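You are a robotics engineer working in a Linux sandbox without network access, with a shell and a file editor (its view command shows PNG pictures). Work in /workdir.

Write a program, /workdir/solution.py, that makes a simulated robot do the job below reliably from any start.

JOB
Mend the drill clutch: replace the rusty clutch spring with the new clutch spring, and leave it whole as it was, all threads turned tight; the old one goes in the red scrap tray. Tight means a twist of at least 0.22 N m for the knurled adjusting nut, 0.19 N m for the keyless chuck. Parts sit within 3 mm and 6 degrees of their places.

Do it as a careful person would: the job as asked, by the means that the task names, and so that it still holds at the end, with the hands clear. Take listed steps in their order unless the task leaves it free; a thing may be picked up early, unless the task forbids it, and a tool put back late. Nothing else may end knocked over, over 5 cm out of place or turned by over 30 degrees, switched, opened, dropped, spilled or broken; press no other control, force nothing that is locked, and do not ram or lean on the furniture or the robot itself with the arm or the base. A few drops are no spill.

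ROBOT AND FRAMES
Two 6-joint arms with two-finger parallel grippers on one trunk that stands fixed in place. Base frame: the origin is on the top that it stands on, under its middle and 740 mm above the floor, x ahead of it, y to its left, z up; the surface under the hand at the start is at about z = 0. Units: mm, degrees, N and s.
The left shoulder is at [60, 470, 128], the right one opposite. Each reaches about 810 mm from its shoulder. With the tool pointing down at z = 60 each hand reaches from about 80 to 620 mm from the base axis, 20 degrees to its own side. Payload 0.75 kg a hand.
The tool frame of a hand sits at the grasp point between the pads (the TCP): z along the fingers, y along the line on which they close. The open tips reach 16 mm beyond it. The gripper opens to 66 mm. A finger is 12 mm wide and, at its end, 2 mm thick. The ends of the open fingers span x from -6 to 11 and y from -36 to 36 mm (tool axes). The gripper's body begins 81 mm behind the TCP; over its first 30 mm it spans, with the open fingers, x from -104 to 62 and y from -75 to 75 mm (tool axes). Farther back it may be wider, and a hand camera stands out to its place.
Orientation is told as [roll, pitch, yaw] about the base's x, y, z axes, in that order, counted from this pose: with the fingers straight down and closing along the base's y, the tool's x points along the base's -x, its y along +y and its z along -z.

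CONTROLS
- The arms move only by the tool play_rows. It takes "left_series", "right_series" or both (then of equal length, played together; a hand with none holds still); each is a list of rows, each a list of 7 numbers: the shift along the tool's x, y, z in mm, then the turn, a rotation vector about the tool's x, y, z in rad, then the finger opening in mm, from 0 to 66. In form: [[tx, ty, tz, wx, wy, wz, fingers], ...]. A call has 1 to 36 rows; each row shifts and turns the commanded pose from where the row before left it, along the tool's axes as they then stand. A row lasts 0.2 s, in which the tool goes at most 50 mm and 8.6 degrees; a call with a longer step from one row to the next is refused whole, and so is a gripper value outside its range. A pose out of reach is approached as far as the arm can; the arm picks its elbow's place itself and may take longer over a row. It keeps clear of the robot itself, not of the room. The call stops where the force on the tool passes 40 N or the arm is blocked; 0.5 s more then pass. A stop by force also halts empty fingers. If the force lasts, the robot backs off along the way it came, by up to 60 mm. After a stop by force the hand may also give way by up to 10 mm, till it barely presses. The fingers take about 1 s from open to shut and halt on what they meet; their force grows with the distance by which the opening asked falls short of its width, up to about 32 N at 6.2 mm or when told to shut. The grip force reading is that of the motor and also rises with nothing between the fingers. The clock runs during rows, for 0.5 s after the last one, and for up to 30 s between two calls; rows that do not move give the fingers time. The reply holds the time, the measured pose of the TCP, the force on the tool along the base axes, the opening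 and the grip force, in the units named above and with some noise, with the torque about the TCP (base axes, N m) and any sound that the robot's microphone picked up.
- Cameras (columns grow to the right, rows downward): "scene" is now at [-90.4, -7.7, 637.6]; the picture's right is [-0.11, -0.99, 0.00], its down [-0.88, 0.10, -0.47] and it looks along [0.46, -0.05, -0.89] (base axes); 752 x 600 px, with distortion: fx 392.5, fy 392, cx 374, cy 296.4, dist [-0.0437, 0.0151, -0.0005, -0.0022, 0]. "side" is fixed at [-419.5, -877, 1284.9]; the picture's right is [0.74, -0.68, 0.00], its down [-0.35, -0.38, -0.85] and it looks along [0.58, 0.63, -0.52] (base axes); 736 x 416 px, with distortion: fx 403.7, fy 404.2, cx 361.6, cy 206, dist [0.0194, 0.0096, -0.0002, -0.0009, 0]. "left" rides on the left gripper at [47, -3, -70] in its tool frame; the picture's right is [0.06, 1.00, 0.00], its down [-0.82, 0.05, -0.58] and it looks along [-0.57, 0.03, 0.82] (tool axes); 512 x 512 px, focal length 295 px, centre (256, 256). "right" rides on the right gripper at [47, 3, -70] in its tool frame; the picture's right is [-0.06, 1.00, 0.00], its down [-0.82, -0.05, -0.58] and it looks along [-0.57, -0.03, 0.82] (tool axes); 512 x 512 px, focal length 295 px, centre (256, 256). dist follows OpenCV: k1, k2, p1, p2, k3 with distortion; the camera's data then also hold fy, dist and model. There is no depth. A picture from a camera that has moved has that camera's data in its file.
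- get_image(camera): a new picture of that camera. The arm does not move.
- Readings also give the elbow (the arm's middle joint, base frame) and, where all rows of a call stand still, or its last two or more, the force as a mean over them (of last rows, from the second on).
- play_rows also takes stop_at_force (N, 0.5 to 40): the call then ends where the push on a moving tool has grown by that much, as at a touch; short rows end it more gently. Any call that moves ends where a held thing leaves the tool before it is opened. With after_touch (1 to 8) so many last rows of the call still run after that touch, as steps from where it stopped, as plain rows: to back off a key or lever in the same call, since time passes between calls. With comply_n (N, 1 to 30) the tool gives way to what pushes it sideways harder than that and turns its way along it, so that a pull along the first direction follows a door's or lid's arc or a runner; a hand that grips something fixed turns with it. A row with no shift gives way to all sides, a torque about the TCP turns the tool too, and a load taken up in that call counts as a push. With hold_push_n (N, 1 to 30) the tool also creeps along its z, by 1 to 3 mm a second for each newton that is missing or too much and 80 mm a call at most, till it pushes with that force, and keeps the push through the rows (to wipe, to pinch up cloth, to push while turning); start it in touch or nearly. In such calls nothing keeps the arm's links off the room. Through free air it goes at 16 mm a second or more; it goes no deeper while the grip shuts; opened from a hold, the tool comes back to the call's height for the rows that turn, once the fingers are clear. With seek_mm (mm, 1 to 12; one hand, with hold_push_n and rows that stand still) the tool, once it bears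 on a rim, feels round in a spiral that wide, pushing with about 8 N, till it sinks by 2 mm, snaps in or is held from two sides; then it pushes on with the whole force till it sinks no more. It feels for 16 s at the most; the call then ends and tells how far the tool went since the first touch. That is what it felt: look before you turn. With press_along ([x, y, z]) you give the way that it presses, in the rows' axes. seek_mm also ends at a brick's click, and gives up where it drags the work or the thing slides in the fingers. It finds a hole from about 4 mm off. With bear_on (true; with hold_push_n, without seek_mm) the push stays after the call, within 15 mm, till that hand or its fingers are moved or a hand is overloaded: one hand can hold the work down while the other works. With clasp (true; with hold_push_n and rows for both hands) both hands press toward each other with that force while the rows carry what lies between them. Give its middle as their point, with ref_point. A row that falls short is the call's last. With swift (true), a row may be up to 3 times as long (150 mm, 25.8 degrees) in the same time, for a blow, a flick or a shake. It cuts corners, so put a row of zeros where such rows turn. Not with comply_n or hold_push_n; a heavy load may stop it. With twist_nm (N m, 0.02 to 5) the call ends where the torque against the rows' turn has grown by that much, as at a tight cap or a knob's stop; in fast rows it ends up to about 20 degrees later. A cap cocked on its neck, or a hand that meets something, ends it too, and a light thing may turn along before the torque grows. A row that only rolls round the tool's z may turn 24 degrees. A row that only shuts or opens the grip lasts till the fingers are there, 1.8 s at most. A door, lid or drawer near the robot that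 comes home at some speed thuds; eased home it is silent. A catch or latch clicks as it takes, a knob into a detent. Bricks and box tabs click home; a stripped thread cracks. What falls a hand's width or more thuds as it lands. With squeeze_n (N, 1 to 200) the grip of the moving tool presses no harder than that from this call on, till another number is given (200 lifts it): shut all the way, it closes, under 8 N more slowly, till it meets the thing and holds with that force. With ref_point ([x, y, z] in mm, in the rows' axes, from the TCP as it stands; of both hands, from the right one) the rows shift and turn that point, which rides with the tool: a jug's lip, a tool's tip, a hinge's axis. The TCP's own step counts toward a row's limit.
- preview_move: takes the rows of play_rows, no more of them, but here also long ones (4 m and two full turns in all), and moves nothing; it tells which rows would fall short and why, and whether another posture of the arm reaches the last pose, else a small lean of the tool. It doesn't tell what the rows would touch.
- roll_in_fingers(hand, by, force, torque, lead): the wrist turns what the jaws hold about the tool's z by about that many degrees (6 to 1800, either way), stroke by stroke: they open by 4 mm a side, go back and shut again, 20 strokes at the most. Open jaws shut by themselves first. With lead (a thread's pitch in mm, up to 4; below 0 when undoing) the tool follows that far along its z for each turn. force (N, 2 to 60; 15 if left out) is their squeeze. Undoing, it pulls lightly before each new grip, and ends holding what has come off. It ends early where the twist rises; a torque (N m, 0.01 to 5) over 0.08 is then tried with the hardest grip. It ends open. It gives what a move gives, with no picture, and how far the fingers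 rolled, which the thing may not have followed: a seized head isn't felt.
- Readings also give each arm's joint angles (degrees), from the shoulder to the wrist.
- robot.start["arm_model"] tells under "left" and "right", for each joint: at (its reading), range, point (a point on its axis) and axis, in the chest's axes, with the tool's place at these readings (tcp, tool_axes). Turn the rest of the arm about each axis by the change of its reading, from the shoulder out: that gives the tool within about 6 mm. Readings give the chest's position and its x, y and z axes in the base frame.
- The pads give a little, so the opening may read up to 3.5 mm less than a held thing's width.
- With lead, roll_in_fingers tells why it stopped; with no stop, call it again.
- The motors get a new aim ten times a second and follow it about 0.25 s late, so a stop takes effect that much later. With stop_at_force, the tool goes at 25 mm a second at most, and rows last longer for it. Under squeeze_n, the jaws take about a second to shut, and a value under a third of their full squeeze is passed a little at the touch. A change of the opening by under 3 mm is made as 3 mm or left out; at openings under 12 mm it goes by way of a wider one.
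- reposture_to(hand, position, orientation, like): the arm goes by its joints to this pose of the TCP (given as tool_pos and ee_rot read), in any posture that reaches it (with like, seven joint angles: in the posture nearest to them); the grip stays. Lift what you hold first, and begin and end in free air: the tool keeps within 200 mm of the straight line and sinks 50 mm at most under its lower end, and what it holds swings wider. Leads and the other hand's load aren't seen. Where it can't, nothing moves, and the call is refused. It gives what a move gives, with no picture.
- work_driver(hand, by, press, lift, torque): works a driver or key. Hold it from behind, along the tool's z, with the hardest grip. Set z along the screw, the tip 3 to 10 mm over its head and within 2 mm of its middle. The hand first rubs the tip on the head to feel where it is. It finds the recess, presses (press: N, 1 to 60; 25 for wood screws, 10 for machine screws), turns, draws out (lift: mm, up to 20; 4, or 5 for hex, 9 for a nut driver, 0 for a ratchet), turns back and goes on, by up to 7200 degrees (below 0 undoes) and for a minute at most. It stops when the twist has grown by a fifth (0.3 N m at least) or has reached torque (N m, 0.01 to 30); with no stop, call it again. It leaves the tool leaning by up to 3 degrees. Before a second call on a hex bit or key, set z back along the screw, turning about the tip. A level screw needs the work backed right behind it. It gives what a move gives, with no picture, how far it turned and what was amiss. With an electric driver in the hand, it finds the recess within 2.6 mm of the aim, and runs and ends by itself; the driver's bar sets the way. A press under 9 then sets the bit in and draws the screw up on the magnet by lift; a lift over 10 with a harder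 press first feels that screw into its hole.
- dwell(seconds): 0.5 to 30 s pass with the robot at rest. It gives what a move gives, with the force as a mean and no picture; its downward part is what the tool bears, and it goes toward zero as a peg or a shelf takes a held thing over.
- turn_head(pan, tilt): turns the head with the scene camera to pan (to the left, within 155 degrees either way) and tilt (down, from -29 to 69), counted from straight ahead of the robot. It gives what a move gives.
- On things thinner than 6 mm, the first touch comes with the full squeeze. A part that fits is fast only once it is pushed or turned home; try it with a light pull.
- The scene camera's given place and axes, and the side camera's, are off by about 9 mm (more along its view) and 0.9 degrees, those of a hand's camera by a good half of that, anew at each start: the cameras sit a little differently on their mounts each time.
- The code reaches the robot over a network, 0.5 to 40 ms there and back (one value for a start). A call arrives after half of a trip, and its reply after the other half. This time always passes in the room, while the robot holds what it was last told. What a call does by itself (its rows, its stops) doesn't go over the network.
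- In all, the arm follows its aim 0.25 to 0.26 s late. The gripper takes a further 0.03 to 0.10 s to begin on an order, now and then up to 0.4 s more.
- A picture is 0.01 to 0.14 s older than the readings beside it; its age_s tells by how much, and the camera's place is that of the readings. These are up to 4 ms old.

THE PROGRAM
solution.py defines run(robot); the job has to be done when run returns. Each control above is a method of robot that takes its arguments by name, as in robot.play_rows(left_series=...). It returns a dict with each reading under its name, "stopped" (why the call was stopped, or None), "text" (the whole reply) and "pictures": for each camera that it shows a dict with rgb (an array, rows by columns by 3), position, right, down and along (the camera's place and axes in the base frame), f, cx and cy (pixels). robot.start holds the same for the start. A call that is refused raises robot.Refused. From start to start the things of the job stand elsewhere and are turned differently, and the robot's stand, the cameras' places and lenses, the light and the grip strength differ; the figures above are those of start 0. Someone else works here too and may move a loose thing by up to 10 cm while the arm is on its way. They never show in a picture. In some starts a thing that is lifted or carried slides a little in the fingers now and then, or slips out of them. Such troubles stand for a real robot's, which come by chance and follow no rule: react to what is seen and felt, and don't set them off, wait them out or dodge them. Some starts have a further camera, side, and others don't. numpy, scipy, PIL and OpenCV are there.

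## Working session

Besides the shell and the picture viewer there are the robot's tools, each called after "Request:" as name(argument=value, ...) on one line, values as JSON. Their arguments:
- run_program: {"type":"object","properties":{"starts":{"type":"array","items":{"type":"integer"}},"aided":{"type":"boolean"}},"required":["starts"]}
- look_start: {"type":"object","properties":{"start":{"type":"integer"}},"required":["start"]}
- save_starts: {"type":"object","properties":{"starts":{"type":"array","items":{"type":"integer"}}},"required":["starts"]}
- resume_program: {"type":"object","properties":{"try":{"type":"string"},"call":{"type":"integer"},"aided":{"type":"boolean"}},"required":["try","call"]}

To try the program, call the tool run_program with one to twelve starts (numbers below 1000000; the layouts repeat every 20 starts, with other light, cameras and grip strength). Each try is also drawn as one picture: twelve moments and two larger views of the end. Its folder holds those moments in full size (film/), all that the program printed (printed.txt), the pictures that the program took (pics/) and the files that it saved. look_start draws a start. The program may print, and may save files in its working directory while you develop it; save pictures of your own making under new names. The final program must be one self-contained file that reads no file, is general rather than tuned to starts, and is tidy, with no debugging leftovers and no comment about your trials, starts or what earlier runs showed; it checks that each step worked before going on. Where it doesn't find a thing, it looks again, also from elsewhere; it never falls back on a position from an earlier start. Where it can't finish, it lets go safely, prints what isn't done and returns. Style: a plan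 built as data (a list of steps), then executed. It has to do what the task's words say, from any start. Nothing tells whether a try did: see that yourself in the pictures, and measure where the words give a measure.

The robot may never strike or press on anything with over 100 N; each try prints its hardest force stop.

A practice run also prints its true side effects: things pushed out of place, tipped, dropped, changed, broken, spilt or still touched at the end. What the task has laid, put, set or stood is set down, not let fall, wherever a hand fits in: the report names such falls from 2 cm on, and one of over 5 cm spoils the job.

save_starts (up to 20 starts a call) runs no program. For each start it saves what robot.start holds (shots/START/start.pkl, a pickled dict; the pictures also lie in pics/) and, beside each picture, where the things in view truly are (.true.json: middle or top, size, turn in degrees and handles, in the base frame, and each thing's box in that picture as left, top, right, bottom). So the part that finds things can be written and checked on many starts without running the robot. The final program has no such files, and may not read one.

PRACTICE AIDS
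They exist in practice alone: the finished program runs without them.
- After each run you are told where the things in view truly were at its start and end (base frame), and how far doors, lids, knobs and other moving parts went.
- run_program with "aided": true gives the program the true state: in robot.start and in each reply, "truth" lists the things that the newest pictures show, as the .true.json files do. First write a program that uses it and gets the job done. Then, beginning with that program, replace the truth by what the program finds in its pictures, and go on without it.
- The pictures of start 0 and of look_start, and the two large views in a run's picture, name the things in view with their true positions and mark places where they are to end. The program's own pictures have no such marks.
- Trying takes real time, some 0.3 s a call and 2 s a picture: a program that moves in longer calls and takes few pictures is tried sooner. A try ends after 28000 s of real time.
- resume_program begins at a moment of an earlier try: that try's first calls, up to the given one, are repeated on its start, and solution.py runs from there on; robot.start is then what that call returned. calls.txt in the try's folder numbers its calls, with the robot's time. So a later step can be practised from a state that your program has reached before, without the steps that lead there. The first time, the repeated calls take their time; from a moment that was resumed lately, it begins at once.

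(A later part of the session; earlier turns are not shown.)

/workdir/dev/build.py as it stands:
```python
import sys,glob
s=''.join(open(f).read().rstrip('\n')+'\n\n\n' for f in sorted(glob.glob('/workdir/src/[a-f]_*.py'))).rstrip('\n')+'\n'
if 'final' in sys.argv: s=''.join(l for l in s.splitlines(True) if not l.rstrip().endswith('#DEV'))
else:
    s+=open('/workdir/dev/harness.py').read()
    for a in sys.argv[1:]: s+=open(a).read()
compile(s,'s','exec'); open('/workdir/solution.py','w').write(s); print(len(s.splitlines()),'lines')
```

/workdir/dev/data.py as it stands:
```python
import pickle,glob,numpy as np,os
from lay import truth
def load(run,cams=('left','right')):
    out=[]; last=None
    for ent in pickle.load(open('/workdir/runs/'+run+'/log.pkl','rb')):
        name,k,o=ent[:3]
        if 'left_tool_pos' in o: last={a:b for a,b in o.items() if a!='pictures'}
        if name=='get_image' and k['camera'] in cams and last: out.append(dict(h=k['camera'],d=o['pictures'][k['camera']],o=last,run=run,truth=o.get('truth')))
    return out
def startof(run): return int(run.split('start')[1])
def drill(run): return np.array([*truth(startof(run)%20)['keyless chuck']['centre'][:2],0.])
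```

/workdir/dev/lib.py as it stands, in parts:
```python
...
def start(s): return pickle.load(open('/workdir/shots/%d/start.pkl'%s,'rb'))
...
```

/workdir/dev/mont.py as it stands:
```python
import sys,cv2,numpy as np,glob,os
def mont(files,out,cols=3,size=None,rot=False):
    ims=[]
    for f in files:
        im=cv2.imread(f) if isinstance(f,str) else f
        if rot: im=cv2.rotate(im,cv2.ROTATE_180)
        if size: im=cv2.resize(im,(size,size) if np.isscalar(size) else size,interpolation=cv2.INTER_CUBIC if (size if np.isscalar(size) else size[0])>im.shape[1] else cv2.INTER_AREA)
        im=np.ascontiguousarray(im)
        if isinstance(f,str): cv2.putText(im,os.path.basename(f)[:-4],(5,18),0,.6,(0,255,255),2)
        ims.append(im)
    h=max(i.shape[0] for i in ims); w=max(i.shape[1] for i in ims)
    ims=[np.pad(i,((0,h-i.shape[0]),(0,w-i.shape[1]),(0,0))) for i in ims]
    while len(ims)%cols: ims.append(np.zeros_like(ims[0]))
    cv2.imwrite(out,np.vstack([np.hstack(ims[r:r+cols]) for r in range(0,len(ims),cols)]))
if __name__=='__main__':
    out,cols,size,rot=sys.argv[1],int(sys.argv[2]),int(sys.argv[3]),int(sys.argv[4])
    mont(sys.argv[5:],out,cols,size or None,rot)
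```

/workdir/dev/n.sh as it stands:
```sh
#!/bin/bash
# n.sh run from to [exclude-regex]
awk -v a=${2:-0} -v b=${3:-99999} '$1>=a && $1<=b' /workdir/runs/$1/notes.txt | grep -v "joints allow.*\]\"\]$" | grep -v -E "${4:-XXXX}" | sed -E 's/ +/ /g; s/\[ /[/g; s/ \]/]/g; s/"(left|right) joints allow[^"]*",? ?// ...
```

```bash
cd /workdir; ls runs/033_start23 runs/033_start20/pics; grep -n "" runs/033_start23/calls.txt | sed -n 76,92p | cut -c1-330; echo; sed -n 122,134p runs/033_start25/calls.txt | cut -c1-330; cat dev/harness.py
```

```text
runs/033_start20/pics:
000_left.json
000_left.png
000_right.json
000_right.png
000_scene.json
000_scene.png
000_side.json
000_side.png
004_left.json
004_left.png
006_left.json
006_left.png
009_left.json
009_left.png
011_left.json
011_left.png
014_left.json
014_left.png
016_left.json
016_left.png
018_left.json
018_left.png
021_left.json
021_left.png
023_left.json
023_left.png

runs/033_start23:
calls.txt
film
film.png
pics
printed.txt
solution.py
76:76 133.9 s play_rows
77:77 135.0 s play_rows
78:78 135.9 s play_rows
79:79 136.7 s play_rows
80:80 136.7 s get_image
81:81 140.9 s play_rows
82:82 140.9 s get_image
83:83 142.7 s play_rows
84:84 143.6 s play_rows
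85:85 144.6 s play_rows

122 213.8 s play_rows
123 213.8 s get_image
124 214.8 s reposture_to
125 216.8 s play_rows
126 218.0 s play_rows
127 219.3 s play_rows
128 220.7 s play_rows
129 220.7 s get_image
130 224.6 s play_rows


# ---- dev harness
import pickle, time, traceback
np.set_printoptions(precision=1, suppress=True, linewidth=220)
_N = []; _LOG = []; _ST = {'clock': 0, 'pic': -1}; _SHOW = []
def note(*a):
    out = []
    for x in a:
        if callable(x): x = x()
        if x is None: continue
        out.append('%.2f' % x if isinstance(x, float) else str(x))
    _N.append('%6.1f c%-3d p%-3d ' % (_ST['clock'], len(_LOG), _ST['pic']) + ' '.join(out))
def fixerr(arm, camera, picture):
    here = inverse(arm.mount)
    d = apply(camera @ here, arm.point) - apply(picture.pose @ here, arm.point)
    return 'err %s %.2fdeg' % (d, np.degrees(np.linalg.norm(step_between(picture.pose, camera)[3:])))
def show(picture, part, found):
    _SHOW.append((_ST['pic'], part.name, found, picture.pose))
_POSES = {}; _look = Arm.look
def _look2(self):
    p = _look(self); c = self.cell; _ST['cell'] = c
    _POSES[_ST['pic']] = dict(pose=p.pose, side=self.side, mount=self.mount, width=self.width, drill=c.drill, part=self.part and self.part.name, hold=self.hold, places={t.name: v for t, v in c.places.items()}, call=len(_LOG))
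    return p
Arm.look = _look2
class _Proxy:
    def __init__(s, r): s._r = r; s.start = r.start; s.Refused = r.Refused
    def __getattr__(s, name):
        def f(**k):
            o = getattr(s._r, name)(**k)
            _LOG.append((name, k, o)); _ST['clock'] = o.get('clock', _ST['clock'])
            if name == 'get_image': _ST['pic'] += 1
            x = [l for l in o['text'].split('\n') if l and not l.startswith(('left_', 'right_', 'chest', 'clock', 'head', 'left joints', 'right joints', 'stops so far'))]
            if x and name != 'get_image': note('TEXT', x)
            for t in o.get('truth', []):
                if any(w in t['name'] for w in ('chuck', 'collar', 'nut', 'spring')) and _ST.get(t['name']) != (t.get('centre'), t.get('tilt')):
                    _ST[t['name']] = (t.get('centre'), t.get('tilt')); note('    TRUTH', t['name'], t.get('centre'), t.get('foot_top_z'), 'tilt', t.get('tilt'), 'yaw', t.get('yaw'))
            return o
        return f
_run = run
def run(robot):
    t = time.process_time()
    try: _run(_Proxy(robot))
    except Exception: print(traceback.format_exc()[-1200:])
    finally:
        open('notes.txt', 'w').write('\n'.join(_N) + '\n')
        for n, k, o in _LOG:
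            for d in o.get('pictures', {}).values(): d['rgb'] = cv2.imencode('.png', np.ascontiguousarray(d['rgb']))[1]
        pickle.dump((robot.start, _LOG, _SHOW, _POSES, _ST['cell'].bare if 'cell' in _ST else None), open('log.pkl', 'wb'))
        print('clock', _ST['clock'], 'calls', len(_LOG), 'pics', _ST['pic'] + 1, 'cpu %.0f' % (time.process_time() - t))
```

View /workdir/runs/033_start20/film.png

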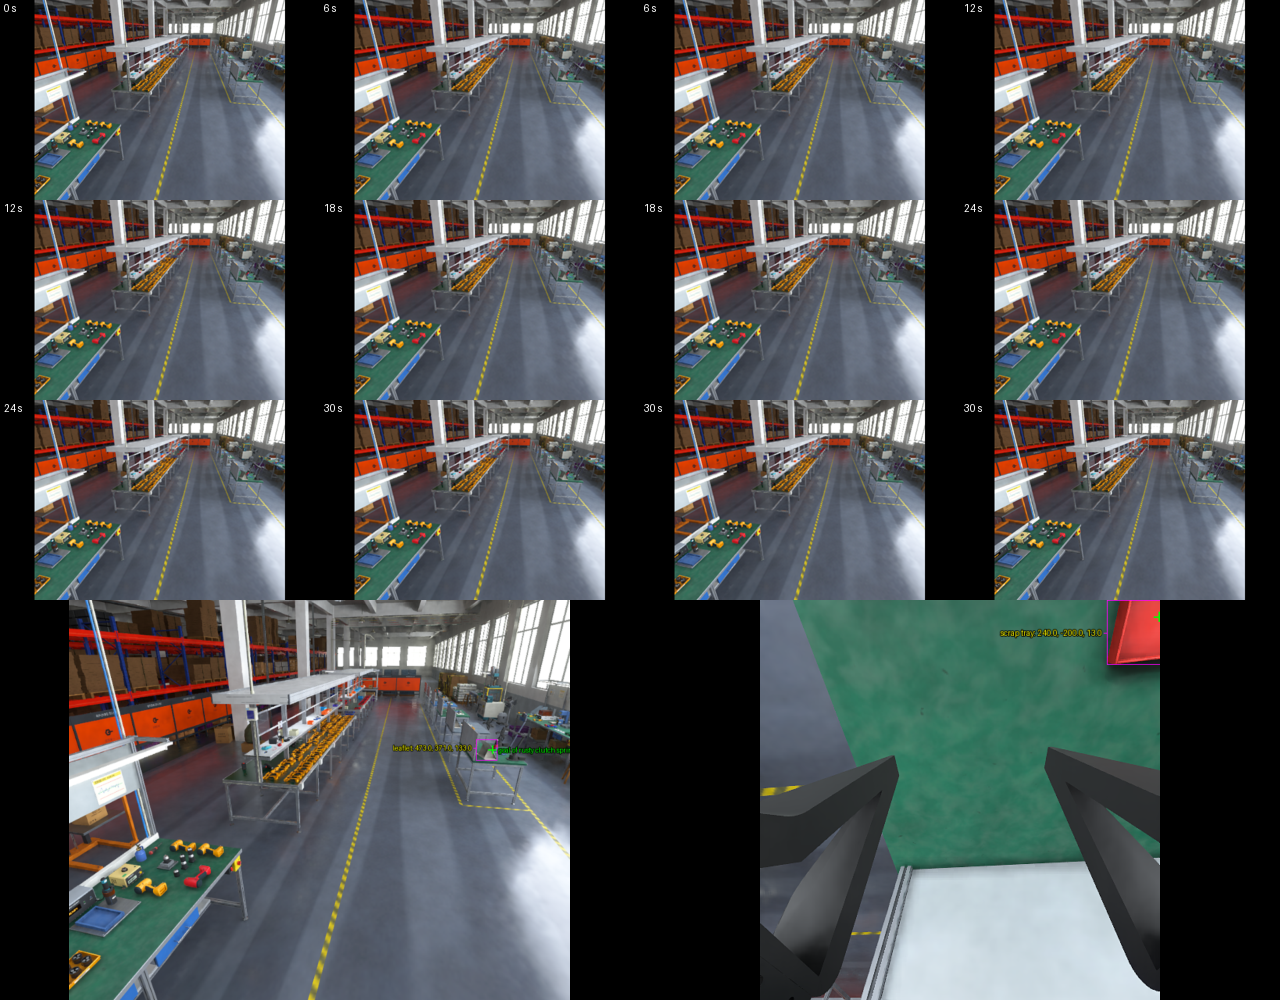

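```bash
cd /workdir; python3 dev/build.py; python3 - <<'E'
import cv2,glob,numpy as np
fs=sorted(glob.glob('/workdir/runs/033_start20/pics/0[0-9][1-9]_left.png'))[:8]
ims=[cv2.resize(cv2.imread(f),(384,384)) for f in fs]
cv2.imwrite('/workdir/pics/a.png',np.vstack([np.hstack(ims[:4]),np.hstack(ims[4:8])]))
E
```

```text
1817 lines
```

Request:
run_program(starts=[20,23,25], aided=true)

```text
start 20: the program ran to its end; ended at 30 s after 20 calls; force stops 0; side effects: none; picture: runs/034_start20/film.png
truly, at the start (base frame, mm): clutch spring middle [145.0, 151.0, 12.0], turned -62.0 degrees; clutch collar middle [230.0, 0.0, 154.0], turned -90.0 degrees; keyless chuck middle [230.0, 0.0, 206.0], turned -90.0 degrees; red scrap tray top [240.0, -200.0, 4.0], turned -90.0 degrees; leaflet middle [473.0, 371.0, 133.0], turned -79.0 degrees; scrap tray middle [240.0, -200.0, 13.0], turned -90.0 degrees
truly, at the end (base frame, mm): clutch spring middle [145.0, 151.0, 12.0], turned -62.0 degrees; clutch collar middle [230.0, 0.0, 154.0], turned -90.0 degrees; keyless chuck middle [230.0, 0.0, 206.0], turned -90.0 degrees; red scrap tray top [240.0, -200.0, 4.0], turned -90.0 degrees; leaflet middle [473.0, 371.0, 133.0], turned -79.0 degrees; scrap tray middle [240.0, -200.0, 13.0], turned -90.0 degrees
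Could not unscrew the chuck: the left hand camera did not make out the drill.
Not done: unscrew the chuck; set the chuck aside; pull the collar off and set it aside; unscrew the adjusting nut; set the nut aside; put the rusty spring in the scrap tray; put the new spring on; put the nut on; screw the nut tight; put the collar on; press the collar home; put the chuck on; screw the chuck tight.
clock 30.1 calls 20 pics 9 cpu 5

start 23: the program ran to its end; ended at 737 s after 476 calls; force stops 1, the hardest at 40 N; side effects: none; picture: runs/034_start23/film.png
truly, at the start (base frame, mm): clutch spring middle [162.0, 99.0, 12.0], turned -98.0 degrees; clutch collar middle [180.0, -50.0, 154.0], turned -90.0 degrees; keyless chuck middle [180.0, -50.0, 206.0], turned -90.0 degrees; red scrap tray top [190.0, -250.0, 4.0], turned -90.0 degrees; scrap tray middle [190.0, -250.0, 13.0], turned -90.0 degrees; leaflet middle [523.0, 180.0, 133.0], turned -83.0 degrees
truly, at the end (base frame, mm): clutch spring middle [180.0, -50.0, 148.0], turned -120.0 degrees; clutch collar middle [180.0, -50.0, 154.0], turned -90.0 degrees; keyless chuck middle [180.0, -50.0, 206.0], turned 40.0 degrees; leaflet middle [523.0, 180.0, 133.0], turned -83.0 degrees; scrap tray middle [190.0, -250.0, 13.0], turned -90.0 degrees
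Setback: the fingers slid off the adjusting nut.
The new spring is in, the drill is whole and tight, and the old spring is scrapped.
clock 737.1 calls 476 pics 80 cpu 37

start 25: the program ran to its end; ended at 231 s after 149 calls; force stops 0; side effects: rw nut is still touched; picture: runs/034_start25/film.png
truly, at the start (base frame, mm): clutch spring middle [246.0, 335.0, 12.0], turned -105.0 degrees; clutch collar middle [180.0, 100.0, 154.0], turned -90.0 degrees; keyless chuck middle [180.0, 100.0, 206.0], turned -90.0 degrees; red scrap tray top [190.0, -100.0, 4.0], turned -90.0 degrees; leaflet middle [458.0, 399.0, 133.0], turned -95.0 degrees; spares tray middle [246.0, 335.0, 6.0], turned -105.0 degrees
truly, at the end (base frame, mm): clutch spring middle [246.0, 335.0, 12.0], turned -105.0 degrees; knurled adjusting nut middle [20.0, 106.0, 202.0], turned -70.0 degrees; clutch collar middle [111.0, 245.0, 20.0], turned 175.0 degrees; keyless chuck middle [16.0, 222.0, 32.0], turned 46.0 degrees; rusty clutch spring middle [180.0, 100.0, 148.0], turned -90.0 degrees; red scrap tray top [190.0, -100.0, 4.0], turned -90.0 degrees; scrap tray middle [190.0, -100.0, 13.0], turned -90.0 degrees; spares tray middle [246.0, 335.0, 6.0], turned -105.0 degrees
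Setback: the left arm was stopped: out of reach.
Setback: reposture_to was refused: it found no way there; nothing moved.
Setback: reposture_to was refused: it found no way there; nothing moved.
Setback: reposture_to was refused: it found no way there; nothing moved.
Setback: reposture_to was refused: it found no way there; nothing moved.
Setback: reposture_to was refused: it found no way there; nothing moved.
Setback: reposture_to was refused: it found no way there; nothing moved.
Could not set the nut aside: it went wrong again and again.
Not done: set the nut aside; put the rusty spring in the scrap tray; put the new spring on; put the nut on; screw the nut tight; put the collar on; press the collar home; put the chuck on; screw the chuck tight.
Setback: reposture_to was refused: it found no way there; nothing moved.
Setback: reposture_to was refused: it found no way there; nothing moved.
Setback: reposture_to was refused: it found no way there; nothing moved.
Setback: reposture_to was refused: it found no way there; nothing moved.
Setback: reposture_to was refused: it found no way there; nothing moved.
Setback: reposture_to was refused: it found no way there; nothing moved.
Setback: reposture_to was refused: it found no way there; nothing moved.
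Could not clear the hands: it went wrong again and again.
clock 227.6 calls 136 pics 20 cpu 13
```

View /workdir/pics/a.png

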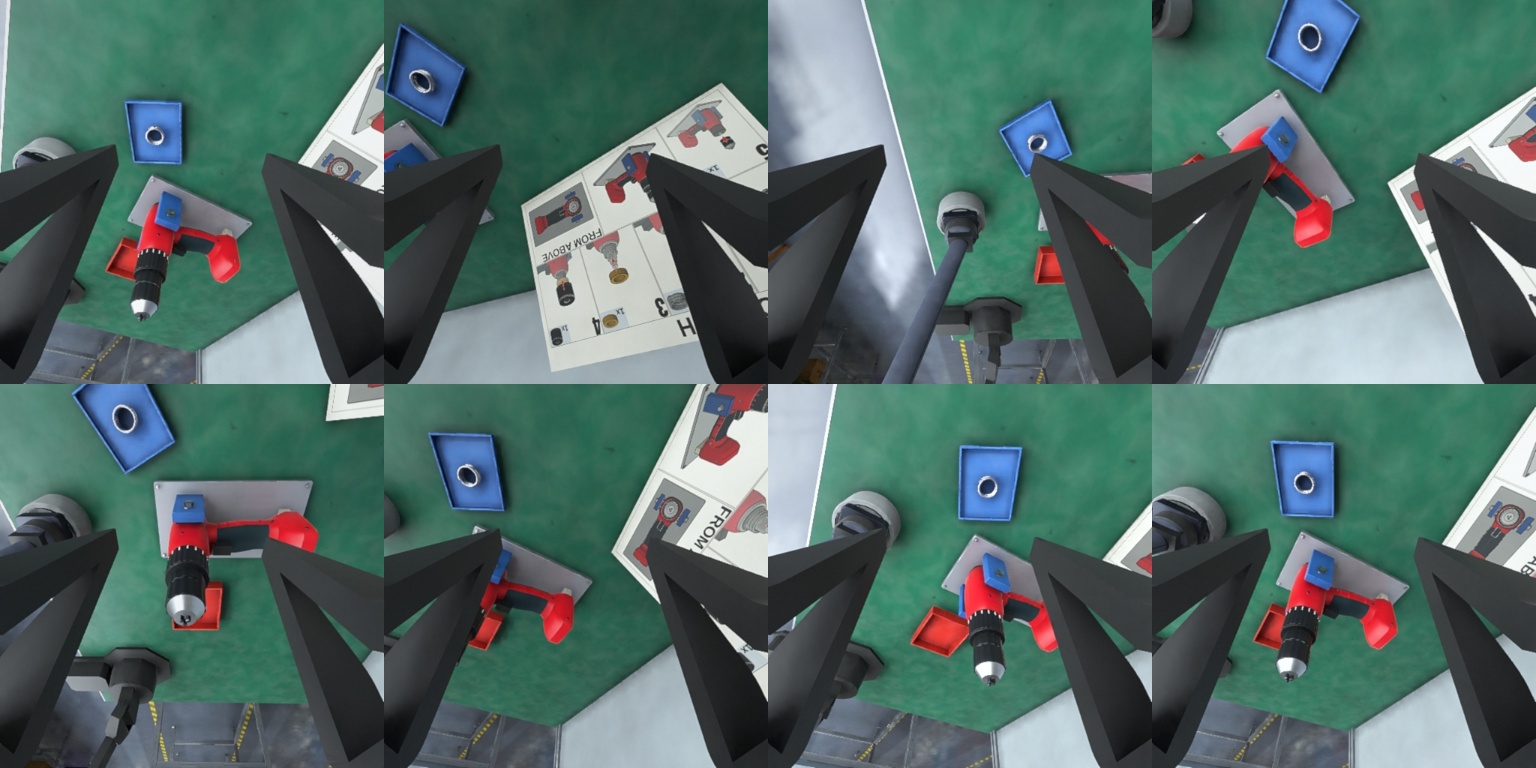

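```bash
cd /workdir; dev/n.sh 034_start20 0 99 "move"; echo; W=260 dev/n.sh 034_start25 212 230 | head -30
```

```text
 0.0 c0 p-1 ===== find the drill and the trays
 0.0 c0 p-1 drill seen 0.68 [280. 25. 0.] -108.00
 0.0 c0 p-1 tray seen scrap tray 0.67 [-3.3 603.3]
 0.0 c0 p-1 tray seen spares tray 0.67 [180. 170.]
 0.0 c0 p-1 tray seen scrap tray 0.98 [260. -190.]
 0.0 c0 p-1 tray seen spares tray 0.88 [170. 160.]
 0.0 c0 p-1 ===== unscrew the chuck
 3.9 c1 p-1 TRUTH clutch spring [145.0, 151.0, 12.0] [4.0, 20.0] tilt 0 yaw -62.00
 3.9 c1 p-1 TRUTH clutch collar [230.0, 0.0, 154.0] [134.0, 173.0] tilt 0 yaw -90.00
 3.9 c1 p-1 TRUTH keyless chuck [230.0, 0.0, 206.0] [174.0, 237.0] tilt 0 yaw -90.00
 6.6 c3 p0 finger fix 86
 6.6 c3 p0 drill 37 118 err [132.4 11.7 -4.6] 24.08deg
 8.5 c5 p1 finger fix 52
 8.5 c5 p1 drill 0 24 err [-50.8 -70.8 0.] 8.00deg
 12.5 c7 p2 finger fix 47
 12.5 c7 p2 drill 0 23 err [-72.5 -64.4 0.] 16.00deg
 16.1 c9 p3 finger fix 59
 16.1 c9 p3 drill 44 107 err [87.3 -2.1 -2.6] 24.35deg
 18.8 c11 p4 finger fix 82
 18.8 c11 p4 drill 13 135 err [3. -5.6 4.8] 13.05deg
 20.9 c13 p5 finger fix 48
 20.9 c13 p5 drill 4 94 err [-90.8 -32.8 -7.3] 5.79deg
 23.2 c15 p6 drill 37 117 err [93.5 52.5 -5.5] 23.78deg
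 24.8 c17 p7 drill 40 126 err [112.3 3.3 -2.2] 24.38deg
 26.6 c19 p8 drill 41 108 err [71.7 0.7 -14.] 24.32deg

 214.0 c125 p17 TRUTH knurled adjusting nut [180.0, 100.0, 174.0] [168.0, 180.0] tilt 1 yaw -17.00
 214.0 c125 p17 roll left 160.40 160.20 [150.7 83.7 165.3] [-0.1 0. 0.1 0. 0.1 0.2] w 38.60 T 0.03
 215.2 c126 p17 TRUTH knurled adjusting nut [180.0, 100.0, 174.0] [168.0, 180.0] tilt 0 yaw -17.00
 215.2 c126 p17 fingers 59.60 59.40 [150.5 84.7 165.3]
 217.5 c127 p17 roll left 0 0.30 [150.2 84.3 165.5] [-0.2 -0. 0.1 -0. -0.3 -0.3] w 59.40 T 0.02
 218.2 c128 p17 move left 1 [150.8 81.7 169.4] miss [0.1 1.6 -0.6] [-0.1 0.2 -0.4 -0. 0.1 0.3]
 218.2 c129 p18 drill 141 144 err [0. -0.2 -0.] 0.03deg
 218.2 c129 p18 match adjusting nut 0.65 [150. 83. 168.] [150.4 82.3 167.]
 219.2 c130 p18 settle left [150.3 79.5 169.9] miss [-0.5 -0.6 -0.1] [0.1 -0.2 0.2 -0. -0.1 0.1] trim [0.2 0. 0.2]
 220.4 c131 p18 fingers 0 38.60 [150.7 79.4 169.9]
 221.5 c132 p18 roll left 31.45 30.90 [150. 82.7 168.2] [-0.2 -0.1 0.2 0.1 -0.1 0.6] w 38.60 T -0.03
 222.4 c133 p18 TRUTH knurled adjusting nut [180.0, 101.0, 186.0] [179.0, 192.0] tilt 0 yaw 12.00
 222.4 c133 p18 move left 2 [149.8 84.4 179.8] miss [-0.2 1.4 -0.2] [-0.1 0.3 -0.4 -0.2 0.1 0.3]
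 223.8 c134 p18 TRUTH knurled adjusting nut [180.0, 101.0, 199.0] [193.0, 205.0] tilt 0 yaw 12.00
 223.8 c134 p18 move left 4 [149.8 83.7 192.7] miss [-0.2 0.7 -2.3] [0.1 0. -0.5 0.2 0.3 -0.]
 223.8 c135 p19 drill 127 146 err [0. 0.4 -0.1] 0.12deg
 223.8 c135 p19 hold adjusting nut 0.66 0.67 [2.8 -0.1 19.1] change [0.8 -0.1 -1.1] -0.71
 223.8 c135 p19 ===== set the nut aside
 223.8 c135 p19 roomiest left -6.21 1.40 [-92.8 129.7 3.] roll -59.58 lean -0.80 fall 0.00
 227.6 c136 p19 TEXT ["left hand out of reach, approached as far as the arm can: row 12 (row 12: the arm would meet the robot's body; short by 5.0 mm and 3.0 degrees)"]
 227.6 c136 p19 TRUTH knurled adjusting nut [20.0, 105.0, 202.0] [196.0, 209.0] tilt 1 yaw -70.00
 227.6 c136 p19 move left 25 [-10.5 96.2 195.9] miss [79.5 -33.8 150.9] [0. 0. 0. 0. 0. 0.] out of reach
 227.6 c136 p19 MISHAP the left arm was stopped: out of reach
 227.6 c136 p19 roomiest left -2.67 1.58 [27.1 130.2 3.] roll -89.47 lean -0.80 fall 0.00
 227.6 c136 p19 MISHAP reposture_to was refused: it found no way there; nothing moved
 227.6 c136 p19 roomiest left -2.92 1.38 [-92.6 151.2 3.] roll -89.49 lean -0.80 fall 0.00
 227.6 c136 p19 MISHAP reposture_to was refused: it found no way there; nothing moved
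 227.6 c136 p19 roomiest left -3.90 1.18 [-52.8 129.4 3.] roll -59.56 lean -0.80 fall 0.00
 227.6 c136 p19 MISHAP reposture_to was refused: it found no way there; nothing moved
 227.6 c136 p19 roomiest left 10.28 1.56 [-92.8 148.1 7.2] roll -29.95 lean 10.00 fall 10.80
```

```bash
cd /workdir; grep -n "=====\|MISHAP\|roomiest" runs/034_start23/notes.txt | cut -c1-150; cat dev/lib.py
```

```text
1:   0.0 c0   p-1  ===== find the drill and the trays
21:  13.1 c7   p1   ===== unscrew the chuck
124: 134.4 c76  p16  ===== set the chuck aside
125: 134.4 c76  p16  roomiest right -13.89 3.81 [  28.  -147.2   15.3] roll 0.00 lean 0.71 fall 0.00
142: 146.3 c85  p18  ===== pull the collar off and set it aside
158: 158.3 c95  p21  roomiest right -12.45 7.10 [431.3 -87.8   5.6] roll 0.00 lean 0.51 fall 0.00
171: 169.6 c103 p23  ===== unscrew the adjusting nut
244: 284.3 c161 p28  ===== set the nut aside
245: 284.3 c161 p28  roomiest right -11.41 3.35 [  68.5 -288.7    3.6] roll 0.00 lean -0.59 fall 0.00
258: 295.6 c169 p30  ===== put the rusty spring in the scrap tray
278: 312.4 c182 p34  roomiest right 1.50 3.94 [ 259.  -174.1    9.2] roll 29.66 lean -1.66 fall 0.00
297: 323.5 c192 p37  ===== put the new spring on
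306: 328.4 c195 p38  roomiest right 6.77 2.75 [ 89.5 133.6   7. ] roll 14.92 lean -0.00 fall 0.00
347: 354.2 c220 p45  ===== put the nut on
356: 358.9 c223 p46  roomiest right 1.80 3.30 [  72.2 -289.     2. ] roll 0.00 lean -0.00 fall 0.00
395: 382.6 c246 p53  ===== screw the nut tight
490: 520.1 c329 p55  MISHAP the fingers slid off the adjusting nut
511: 542.6 c348 p58  ===== put the collar on
520: 552.2 c351 p59  roomiest right 5.30 7.01 [430.8 -87.    6. ] roll 0.00 lean -0.00 fall 0.00
557: 576.3 c373 p66  ===== press the collar home
575: 599.2 c388 p68  ===== put the chuck on
584: 610.8 c391 p69  roomiest right 3.13 4.73 [  35.6 -155.2   14. ] roll 0.00 lean -0.00 fall 0.00
627: 635.6 c416 p76  ===== screw the chuck tight
693: 731.9 c475 p79  ===== clear the hands
import sys,pickle,glob,os,time
import numpy as np
np.set_printoptions(precision=2,suppress=True,linewidth=200)
for _f in sorted(glob.glob('/workdir/src/[a-f]_*.py')): exec(compile(open(_f).read(),_f,'exec'))
VERB=False
def note(*a):
    if VERB: print('   ',*[x for x in a if not callable(x)])
from mont import mont
from lay import truth
from data import load
def start(s): return pickle.load(open('/workdir/shots/%d/start.pkl'%s,'rb'))
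class FakeCell:
    def __init__(s,st):
        class R: start=st
        s.robot=R; s.drill=None
    def picture(s,side): return Picture(s.data)
def overlay(pic,sets,k=1,rot=True,crop=None):
    im=cv2.resize((255*np.clip(pic.rgb[:,:,::-1]/255,0,1)**.75).astype(np.uint8),None,fx=k,fy=k,interpolation=cv2.INTER_CUBIC)
    for uv,col in sets:
        for p in uv: cv2.circle(im,tuple(int(v) for v in np.round((p+.5)*k-.5)),1,col,-1)
    if crop is not None:
        c,r=crop; im=cv2.getRectSubPix(im,(2*r,2*r),tuple(float(v*k) for v in c))
    return cv2.rotate(im,cv2.ROTATE_180) if rot else im
def rims(pic,part,T):
    P=np.vstack([circle(r,z,48) for r,z in part.rims]); P=P[~part.body.hides(inverse(T)[:3,3],P,-.7)]
    return pic.project(apply(T,P))
class Run:
    def __init__(s,name):
        s.name=name; d=pickle.load(open('/workdir/runs/%s/log.pkl'%name,'rb')); s.start,s.log,s.show=d[:3]; s.poses=d[3] if len(d)>3 else {}; s.bare=d[4] if len(d)>4 else None
        s.pics=[(i,o['pictures'][k['camera']]) for i,(n,k,o) in enumerate(s.log) if n=='get_image']
    def data(s,p):
        d=dict(s.pics[p][1]); d['rgb']=cv2.imdecode(d['rgb'],1); return d
    def truth(s,p): return {t['name']:t for t in s.log[s.pics[p][0]][2].get('truth',[])}
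    def picture(s,p):
        pic=Picture(s.data(p)); m=s.poses.get(p)
        if m:
            pic.pose=m['pose']; view=inverse(m['mount'])
            pic.blockers=[(FINGER_BODY, view@np.diag([1,k,1,1])@shift(y=m['width']/2)) for k in(1,-1)]
        return pic
PARTS={p.name:p for p in(CHUCK,COLLAR,NUT,OLD_SPRING,NEW_SPRING)}
```

```bash
cd /workdir; cp runs/034_start20/pics/000_scene.png pics/a.png; grep -h "seen" runs/034_start23/notes.txt | cut -c1-120; ls shots | wc -l; ls shots | tr '\n' ' '; cat dev/lay.py | head -30
```

```text
   0.0 c0   p-1  drill seen 0.72 [170.   0.   0.] 24.00
   0.0 c0   p-1  tray seen scrap tray 0.67 [231.2 348.8]
   0.0 c0   p-1  tray seen spares tray 0.67 [-75. 635.]
   0.0 c0   p-1  tray seen scrap tray 0.71 [ 173.3 -246.7]
   0.0 c0   p-1  tray seen spares tray 0.72 [150.  90.]
   6.0 c3   p0   tray seen scrap tray 0.82 [ 320. -110.]
   6.0 c3   p0   tray seen spares tray 0.95 [150. 110.]
  13.1 c7   p1   tray seen scrap tray 0.98 [ 260. -180.]
  13.1 c7   p1   tray seen spares tray 0.71 [190. -20.]
20
0 1 10 11 12 13 14 15 16 17 18 19 2 3 4 5 6 7 8 9 import json,glob,numpy as np,cv2
from mont import mont
def truth(s):
    T={}
    for f in glob.glob(f'/workdir/shots/{s}/pics/*.true.json'):
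        j=json.load(open(f))
        for t in (j if isinstance(j,list) else j.get('things',j)):
            T.setdefault(t['name'],t)
    return T
if __name__=='__main__':
  ims=[]
  for s in range(20):
    T=truth(s)
    im=np.full((330,460,3),255,np.uint8)
    P=lambda x,y:(int(250-y*.4),int(300-x*.4))
    def box(c,sz,yaw,col):
        a=np.radians(yaw); R=np.array([[np.cos(a),-np.sin(a)],[np.sin(a),np.cos(a)]])
        pts=[P(*(np.array(c[:2])+R@(np.array(sz[:2])/2*k))) for k in([1,1],[1,-1],[-1,-1],[-1,1])]
        cv2.polylines(im,[np.array(pts)],True,col,1)
    out=[]
    for n,t in T.items():
        c=t.get('centre') or t.get('top')
        box(c,t['size'],t['yaw'],(0,0,255) if 'scrap' in n else (255,0,0) if 'spring' in n or 'spares' in n else (0,0,0))
        out.append((n[:9],[int(v) for v in c[:2]],int(t['yaw'])))
        if 'chuck' in n: box([c[0]+75,c[1]],[260,140],0,(90,90,90))
    for y in(470,-470): cv2.circle(im,P(60,y),40,(0,0,0),1)
    cv2.circle(im,P(0,0),18,(0,0,0),1)
    cv2.putText(im,str(s),(5,20),0,.7,(0,0,0),2); cv2.rectangle(im,(0,0),(459,329),(0,0,0))
    print(s,sorted(out)); ims.append(im)
  mont(ims,'/workdir/pics/a.png',4)
```

View /workdir/pics/a.png

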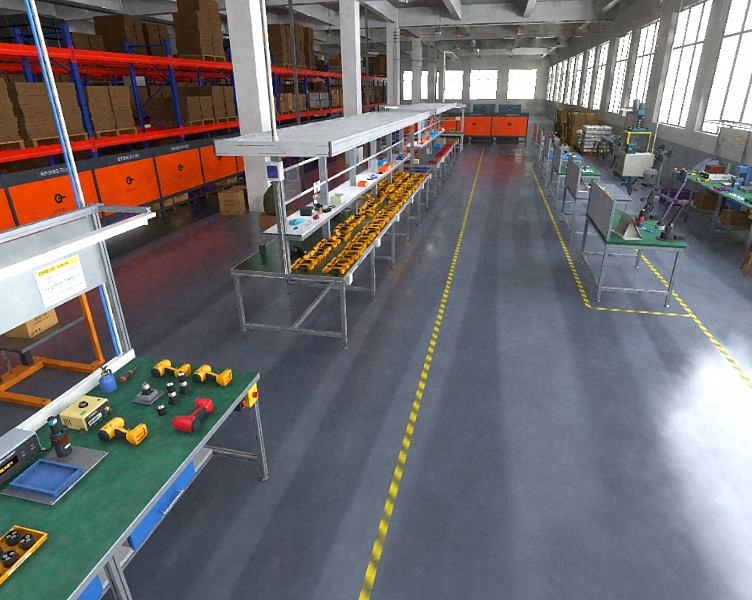

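Request:
save_starts(starts=[20,21,22,23,24,25,26,27,28,29,30,31,32,33,34,35,36,37,38,39])

```text
shots/20: start.pkl, pics/000_scene.true.json, pics/000_right.true.json, pics/000_left.true.json, pics/000_side.true.json
shots/21: start.pkl, pics/000_scene.true.json, pics/000_right.true.json, pics/000_left.true.json, pics/000_side.true.json
shots/22: start.pkl, pics/000_scene.true.json, pics/000_right.true.json, pics/000_left.true.json, pics/000_side.true.json
shots/23: start.pkl, pics/000_scene.true.json, pics/000_right.true.json, pics/000_left.true.json, pics/000_side.true.json
shots/24: start.pkl, pics/000_scene.true.json, pics/000_right.true.json, pics/000_left.true.json, pics/000_side.true.json
shots/25: start.pkl, pics/000_scene.true.json, pics/000_right.true.json, pics/000_left.true.json, pics/000_side.true.json
shots/26: start.pkl, pics/000_scene.true.json, pics/000_right.true.json, pics/000_left.true.json, pics/000_side.true.json
shots/27: start.pkl, pics/000_scene.true.json, pics/000_right.true.json, pics/000_left.true.json, pics/000_side.true.json
shots/28: start.pkl, pics/000_scene.true.json, pics/000_right.true.json, pics/000_left.true.json, pics/000_side.true.json
shots/29: start.pkl, pics/000_scene.true.json, pics/000_right.true.json, pics/000_left.true.json, pics/000_side.true.json
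shots/30: start.pkl, pics/000_scene.true.json, pics/000_right.true.json, pics/000_left.true.json, pics/000_side.true.json
shots/31: start.pkl, pics/000_scene.true.json, pics/000_right.true.json, pics/000_left.true.json, pics/000_side.true.json
shots/32: start.pkl, pics/000_scene.true.json, pics/000_right.true.json, pics/000_left.true.json, pics/000_side.true.json
shots/33: start.pkl, pics/000_scene.true.json, pics/000_right.true.json, pics/000_left.true.json, pics/000_side.true.json
shots/34: start.pkl, pics/000_scene.true.json, pics/000_right.true.json, pics/000_left.true.json, pics/000_side.true.json
shots/35: start.pkl, pics/000_scene.true.json, pics/000_right.true.json, pics/000_left.true.json, pics/000_side.true.json
shots/36: start.pkl, pics/000_scene.true.json, pics/000_right.true.json, pics/000_left.true.json, pics/000_side.true.json
shots/37: start.pkl, pics/000_scene.true.json, pics/000_right.true.json, pics/000_left.true.json, pics/000_side.true.json
shots/38: start.pkl, pics/000_scene.true.json, pics/000_right.true.json, pics/000_left.true.json, pics/000_side.true.json
shots/39: start.pkl, pics/000_scene.true.json, pics/000_right.true.json, pics/000_left.true.json, pics/000_side.true.json
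```

Request:
save_starts(starts=[40,41,42,43,44,45,46,47,48,49,50,51,52,53,54,55,56,57,58,59])

```text
shots/40: start.pkl, pics/000_scene.true.json, pics/000_right.true.json, pics/000_left.true.json, pics/000_side.true.json
shots/41: start.pkl, pics/000_scene.true.json, pics/000_right.true.json, pics/000_left.true.json, pics/000_side.true.json
shots/42: start.pkl, pics/000_scene.true.json, pics/000_right.true.json, pics/000_left.true.json, pics/000_side.true.json
shots/43: start.pkl, pics/000_scene.true.json, pics/000_right.true.json, pics/000_left.true.json, pics/000_side.true.json
shots/44: start.pkl, pics/000_scene.true.json, pics/000_right.true.json, pics/000_left.true.json, pics/000_side.true.json
shots/45: start.pkl, pics/000_scene.true.json, pics/000_right.true.json, pics/000_left.true.json, pics/000_side.true.json
shots/46: start.pkl, pics/000_scene.true.json, pics/000_right.true.json, pics/000_left.true.json, pics/000_side.true.json
shots/47: start.pkl, pics/000_scene.true.json, pics/000_right.true.json, pics/000_left.true.json, pics/000_side.true.json
shots/48: start.pkl, pics/000_scene.true.json, pics/000_right.true.json, pics/000_left.true.json, pics/000_side.true.json
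shots/49: start.pkl, pics/000_scene.true.json, pics/000_right.true.json, pics/000_left.true.json, pics/000_side.true.json
shots/50: start.pkl, pics/000_scene.true.json, pics/000_right.true.json, pics/000_left.true.json, pics/000_side.true.json
shots/51: start.pkl, pics/000_scene.true.json, pics/000_right.true.json, pics/000_left.true.json, pics/000_side.true.json
shots/52: start.pkl, pics/000_scene.true.json, pics/000_right.true.json, pics/000_left.true.json, pics/000_side.true.json
shots/53: start.pkl, pics/000_scene.true.json, pics/000_right.true.json, pics/000_left.true.json, pics/000_side.true.json
shots/54: start.pkl, pics/000_scene.true.json, pics/000_right.true.json, pics/000_left.true.json, pics/000_side.true.json
shots/55: start.pkl, pics/000_scene.true.json, pics/000_right.true.json, pics/000_left.true.json, pics/000_side.true.json
shots/56: start.pkl, pics/000_scene.true.json, pics/000_right.true.json, pics/000_left.true.json, pics/000_side.true.json
shots/57: start.pkl, pics/000_scene.true.json, pics/000_right.true.json, pics/000_left.true.json, pics/000_side.true.json
shots/58: start.pkl, pics/000_scene.true.json, pics/000_right.true.json, pics/000_left.true.json, pics/000_side.true.json
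shots/59: start.pkl, pics/000_scene.true.json, pics/000_right.true.json, pics/000_left.true.json, pics/000_side.true.json
```

Request:
save_starts(starts=[60,61,62,63,64,65,66,67,68,69,70,71,72,73,74,75,76,77,78,79])

```text
shots/60: start.pkl, pics/000_scene.true.json, pics/000_right.true.json, pics/000_left.true.json, pics/000_side.true.json
shots/61: start.pkl, pics/000_scene.true.json, pics/000_right.true.json, pics/000_left.true.json, pics/000_side.true.json
shots/62: start.pkl, pics/000_scene.true.json, pics/000_right.true.json, pics/000_left.true.json, pics/000_side.true.json
shots/63: start.pkl, pics/000_scene.true.json, pics/000_right.true.json, pics/000_left.true.json, pics/000_side.true.json
shots/64: start.pkl, pics/000_scene.true.json, pics/000_right.true.json, pics/000_left.true.json, pics/000_side.true.json
shots/65: start.pkl, pics/000_scene.true.json, pics/000_right.true.json, pics/000_left.true.json, pics/000_side.true.json
shots/66: start.pkl, pics/000_scene.true.json, pics/000_right.true.json, pics/000_left.true.json, pics/000_side.true.json
shots/67: start.pkl, pics/000_scene.true.json, pics/000_right.true.json, pics/000_left.true.json, pics/000_side.true.json
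shots/68: start.pkl, pics/000_scene.true.json, pics/000_right.true.json, pics/000_left.true.json, pics/000_side.true.json
shots/69: start.pkl, pics/000_scene.true.json, pics/000_right.true.json, pics/000_left.true.json, pics/000_side.true.json
shots/70: start.pkl, pics/000_scene.true.json, pics/000_right.true.json, pics/000_left.true.json, pics/000_side.true.json
shots/71: start.pkl, pics/000_scene.true.json, pics/000_right.true.json, pics/000_left.true.json, pics/000_side.true.json
shots/72: start.pkl, pics/000_scene.true.json, pics/000_right.true.json, pics/000_left.true.json, pics/000_side.true.json
shots/73: start.pkl, pics/000_scene.true.json, pics/000_right.true.json, pics/000_left.true.json, pics/000_side.true.json
shots/74: start.pkl, pics/000_scene.true.json, pics/000_right.true.json, pics/000_left.true.json, pics/000_side.true.json
shots/75: start.pkl, pics/000_scene.true.json, pics/000_right.true.json, pics/000_left.true.json, pics/000_side.true.json
shots/76: start.pkl, pics/000_scene.true.json, pics/000_right.true.json, pics/000_left.true.json, pics/000_side.true.json
shots/77: start.pkl, pics/000_scene.true.json, pics/000_right.true.json, pics/000_left.true.json, pics/000_side.true.json
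shots/78: start.pkl, pics/000_scene.true.json, pics/000_right.true.json, pics/000_left.true.json, pics/000_side.true.json
shots/79: start.pkl, pics/000_scene.true.json, pics/000_right.true.json, pics/000_left.true.json, pics/000_side.true.json
```

Request:
save_starts(starts=[80,81,82,83,84,85,86,87,88,89,90,91,92,93,94,95,96,97,98,99])

```text
shots/80: start.pkl, pics/000_scene.true.json, pics/000_right.true.json, pics/000_left.true.json, pics/000_side.true.json
shots/81: start.pkl, pics/000_scene.true.json, pics/000_right.true.json, pics/000_left.true.json, pics/000_side.true.json
shots/82: start.pkl, pics/000_scene.true.json, pics/000_right.true.json, pics/000_left.true.json, pics/000_side.true.json
shots/83: start.pkl, pics/000_scene.true.json, pics/000_right.true.json, pics/000_left.true.json
shots/84: start.pkl, pics/000_scene.true.json, pics/000_right.true.json, pics/000_left.true.json, pics/000_side.true.json
shots/85: start.pkl, pics/000_scene.true.json, pics/000_right.true.json, pics/000_left.true.json, pics/000_side.true.json
shots/86: start.pkl, pics/000_scene.true.json, pics/000_right.true.json, pics/000_left.true.json, pics/000_side.true.json
shots/87: start.pkl, pics/000_scene.true.json, pics/000_right.true.json, pics/000_left.true.json, pics/000_side.true.json
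shots/88: start.pkl, pics/000_scene.true.json, pics/000_right.true.json, pics/000_left.true.json, pics/000_side.true.json
shots/89: start.pkl, pics/000_scene.true.json, pics/000_right.true.json, pics/000_left.true.json, pics/000_side.true.json
shots/90: start.pkl, pics/000_scene.true.json, pics/000_right.true.json, pics/000_left.true.json, pics/000_side.true.json
shots/91: start.pkl, pics/000_scene.true.json, pics/000_right.true.json, pics/000_left.true.json, pics/000_side.true.json
shots/92: start.pkl, pics/000_scene.true.json, pics/000_right.true.json, pics/000_left.true.json, pics/000_side.true.json
shots/93: start.pkl, pics/000_scene.true.json, pics/000_right.true.json, pics/000_left.true.json, pics/000_side.true.json
shots/94: start.pkl, pics/000_scene.true.json, pics/000_right.true.json, pics/000_left.true.json, pics/000_side.true.json
shots/95: start.pkl, pics/000_scene.true.json, pics/000_right.true.json, pics/000_left.true.json, pics/000_side.true.json
shots/96: start.pkl, pics/000_scene.true.json, pics/000_right.true.json, pics/000_left.true.json
shots/97: start.pkl, pics/000_scene.true.json, pics/000_right.true.json, pics/000_left.true.json, pics/000_side.true.json
shots/98: start.pkl, pics/000_scene.true.json, pics/000_right.true.json, pics/000_left.true.json, pics/000_side.true.json
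shots/99: start.pkl, pics/000_scene.true.json, pics/000_right.true.json, pics/000_left.true.json, pics/000_side.true.json
```

```bash
cd /workdir/dev; cat > an40.py <<'E'
from lib import *
rows={}
ims=[]
for s in range(100):
    st=start(s); P=st['pictures']
    d=P['scene']; pos=np.array(d['position']); head='head pan, tilt' in st
    sd=P.get('side')
    kind='head' if head else 'fixed'
    rows.setdefault((kind, d['rgb'].shape[:2] if 0 else '', int(np.linalg.norm(pos-[200,0,0])//500)),[]).append(s)
    if not head or np.linalg.norm(pos-[-90,0,637])>150:
        print(s,kind,pos.round(),d['rgb'].shape[:2],round(d['f']),'| side',None if sd is None else (np.round(sd['position']),round(sd['f'])), st.get('head pan, tilt'))
print(rows)
print({(st['pictures']['left']['rgb'].shape,round(st['pictures']['left']['f']/10)) for st in map(start,range(100))})
print({tuple(np.round(st['left_tool_pos'],-1)) for st in map(start,range(100))},{tuple(np.round(st['chest position'],-1)) for st in map(start,range(100))})
E
python3 an40.py 2>&1 | cut -c1-420
```

```text
6 fixed [-1810.   192.  1514.] (600, 752) 627 | side (array([-1177.,   528.,  1296.]), 400) None
7 fixed [-879.   11. 1464.] (600, 752) 482 | side (array([ 1369., -1657.,  1570.]), 493) None
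8 fixed [-276. -569. 1028.] (600, 752) 446 | side (array([  821., -1513.,  1287.]), 474) None
16 fixed [-1100.  -180.  1589.] (600, 752) 616 | side (array([-1551.,  -519.,   976.]), 556) None
17 fixed [ -224. -1556.  1472.] (600, 752) 715 | side (array([ 140., -934., 1266.]), 351) None
20 fixed [2062. 6256. 1585.] (600, 752) 476 | side (array([-968., -821., 1584.]), 471) None
23 fixed [-116. 4845. 1517.] (600, 752) 305 | side (array([ -887., -2449.,  1120.]), 556) None
26 fixed [-798. -104. 1137.] (600, 752) 509 | side (array([-1412.,  -626.,   924.]), 556) None
27 fixed [ -854. -1260.  1086.] (600, 752) 773 | side (array([-275., -545., 1591.]), 284) None
28 fixed [-448. -215. 1506.] (600, 752) 375 | side (array([-1025.,  -761.,  1488.]), 472) None
35 fixed [-125. -938.  854.] (600, 752) 609 | side (array([ 1120., -1817.,   912.]), 511) None
36 fixed [ -984. -1137.   978.] (600, 752) 773 | side (array([-489., -588.,  856.]), 443) None
37 fixed [-140. -801. 1108.] (600, 752) 498 | side (array([ -562., -1395.,  1282.]), 556) None
41 fixed [-428. -449. 1146.] (600, 752) 458 | side (array([-925., -978., 1332.]), 506) None
43 fixed [-178. -549. 1425.] (600, 752) 345 | side (array([ 1009., -1119.,  1458.]), 362) None
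46 fixed [-1075.  -894.  1244.] (600, 752) 729 | side (array([-569., -369., 1072.]), 334) None
47 fixed [-1097.  -296.  1484.] (600, 752) 635 | side (array([ 208., -960., 1378.]), 352) None
48 fixed [ -574. -1218.  1352.] (600, 752) 656 | side (array([  886., -1945.,  1352.]), 556) None
55 fixed [ -12. -984.  977.] (600, 752) 569 | side (array([2668., 6871., 1222.]), 556) None
56 fixed [-695. -766. 1270.] (600, 752) 622 | side (array([  718., -1233.,  1182.]), 450) None
57 fixed [-270. -747.  946.] (600, 752) 583 | side (array([-1380., -2186.,  1291.]), 556) None
58 fixed [-543. -642.  859.] (600, 752) 648 | side (array([-1027., -1201.,   980.]), 556) None
61 fixed [-554. -763. 1311.] (600, 752) 535 | side (array([3076., 5378., 1218.]), 351) None
63 fixed [ -704. -2720.  1046.] (600, 752) 773 | side (array([   75., -1274.,  1511.]), 387) None
66 fixed [-1035.   386.  1455.] (600, 752) 439 | side (array([-148., -578., 1454.]), 257) None
67 fixed [-1024.  -596.   875.] (600, 752) 773 | side (array([  231., -1502.,   875.]), 556) None
71 fixed [-747. -197. 1400.] (600, 752) 523 | side (array([ 1651., -1707.,  1498.]), 467) None
74 fixed [ -381. -1042.  1310.] (600, 752) 625 | side (array([ -889., -1746.,  1545.]), 556) None
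76 fixed [-740. -324.  913.] (600, 752) 636 | side (array([-1286.,  -820.,  1046.]), 556) None
86 fixed [-1603.  -251.  1314.] (600, 752) 748 | side (array([ -688., -1792.,  1436.]), 556) None
88 fixed [-1089.  -674.  1530.] (600, 752) 657 | side (array([-556., -196., 1309.]), 304) None
90 fixed [-156. -848.  849.] (600, 752) 604 | side (array([2740., 5659.,  850.]), 318) None
91 fixed [-1465. -1428.   986.] (600, 752) 773 | side (array([-565., -470., 1190.]), 365) None
92 fixed [ -188. -1149.  1179.] (600, 752) 638 | side (array([ -672., -1878.,  1384.]), 556) None
94 fixed [ -446. -1494.  1321.] (600, 752) 744 | side (array([2611., 5994.,  834.]), 428) None
95 fixed [  -74. -1339.  1079.] (600, 752) 708 | side (array([ 1430., -1490.,  1009.]), 402) None
97 fixed [-148. -728. 1314.] (600, 752) 434 | side (array([ 1018., -1633.,  1416.]), 548) None
98 fixed [ -541. -1465.  1382.] (600, 752) 773 | side (array([-140., -860., 1193.]), 351) None
{('head', '', 1): [0, 1, 2, 3, 4, 5, 9, 10, 11, 12, 13, 14, 15, 18, 19, 21, 22, 24, 25, 29, 30, 31, 32, 33, 34, 38, 39, 40, 42, 44, 45, 49, 50, 51, 52, 53, 54, 59, 60, 62, 64, 65, 68, 69, 70, 72, 73, 75, 77, 78, 79, 80, 81, 82, 83, 84, 85, 87, 89, 93, 96, 99], ('fixed', '', 5): [6], ('fixed', '', 3): [7, 26, 27, 28, 36, 43, 46, 47, 48, 56, 61, 66, 67, 71, 74, 92, 95, 97], ('fixed', '', 2): [8, 35, 37, 41, 55, 57, 58,
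{((512, 512, 3), 29)}
{(np.float64(280.0), np.float64(220.0), np.float64(390.0)), (np.float64(270.0), np.float64(230.0), np.float64(390.0)), (np.float64(270.0), np.float64(220.0), np.float64(390.0)), (np.float64(290.0), np.float64(300.0), np.float64(390.0)), (np.float64(300.0), np.float64(290.0), np.float64(390.0)), (np.float64(300.0), np.float64(470.0), np.float64(330.0)), (np.float64(300.0), np.float64(470.0), np.float64(320.0)), (np.fl
```

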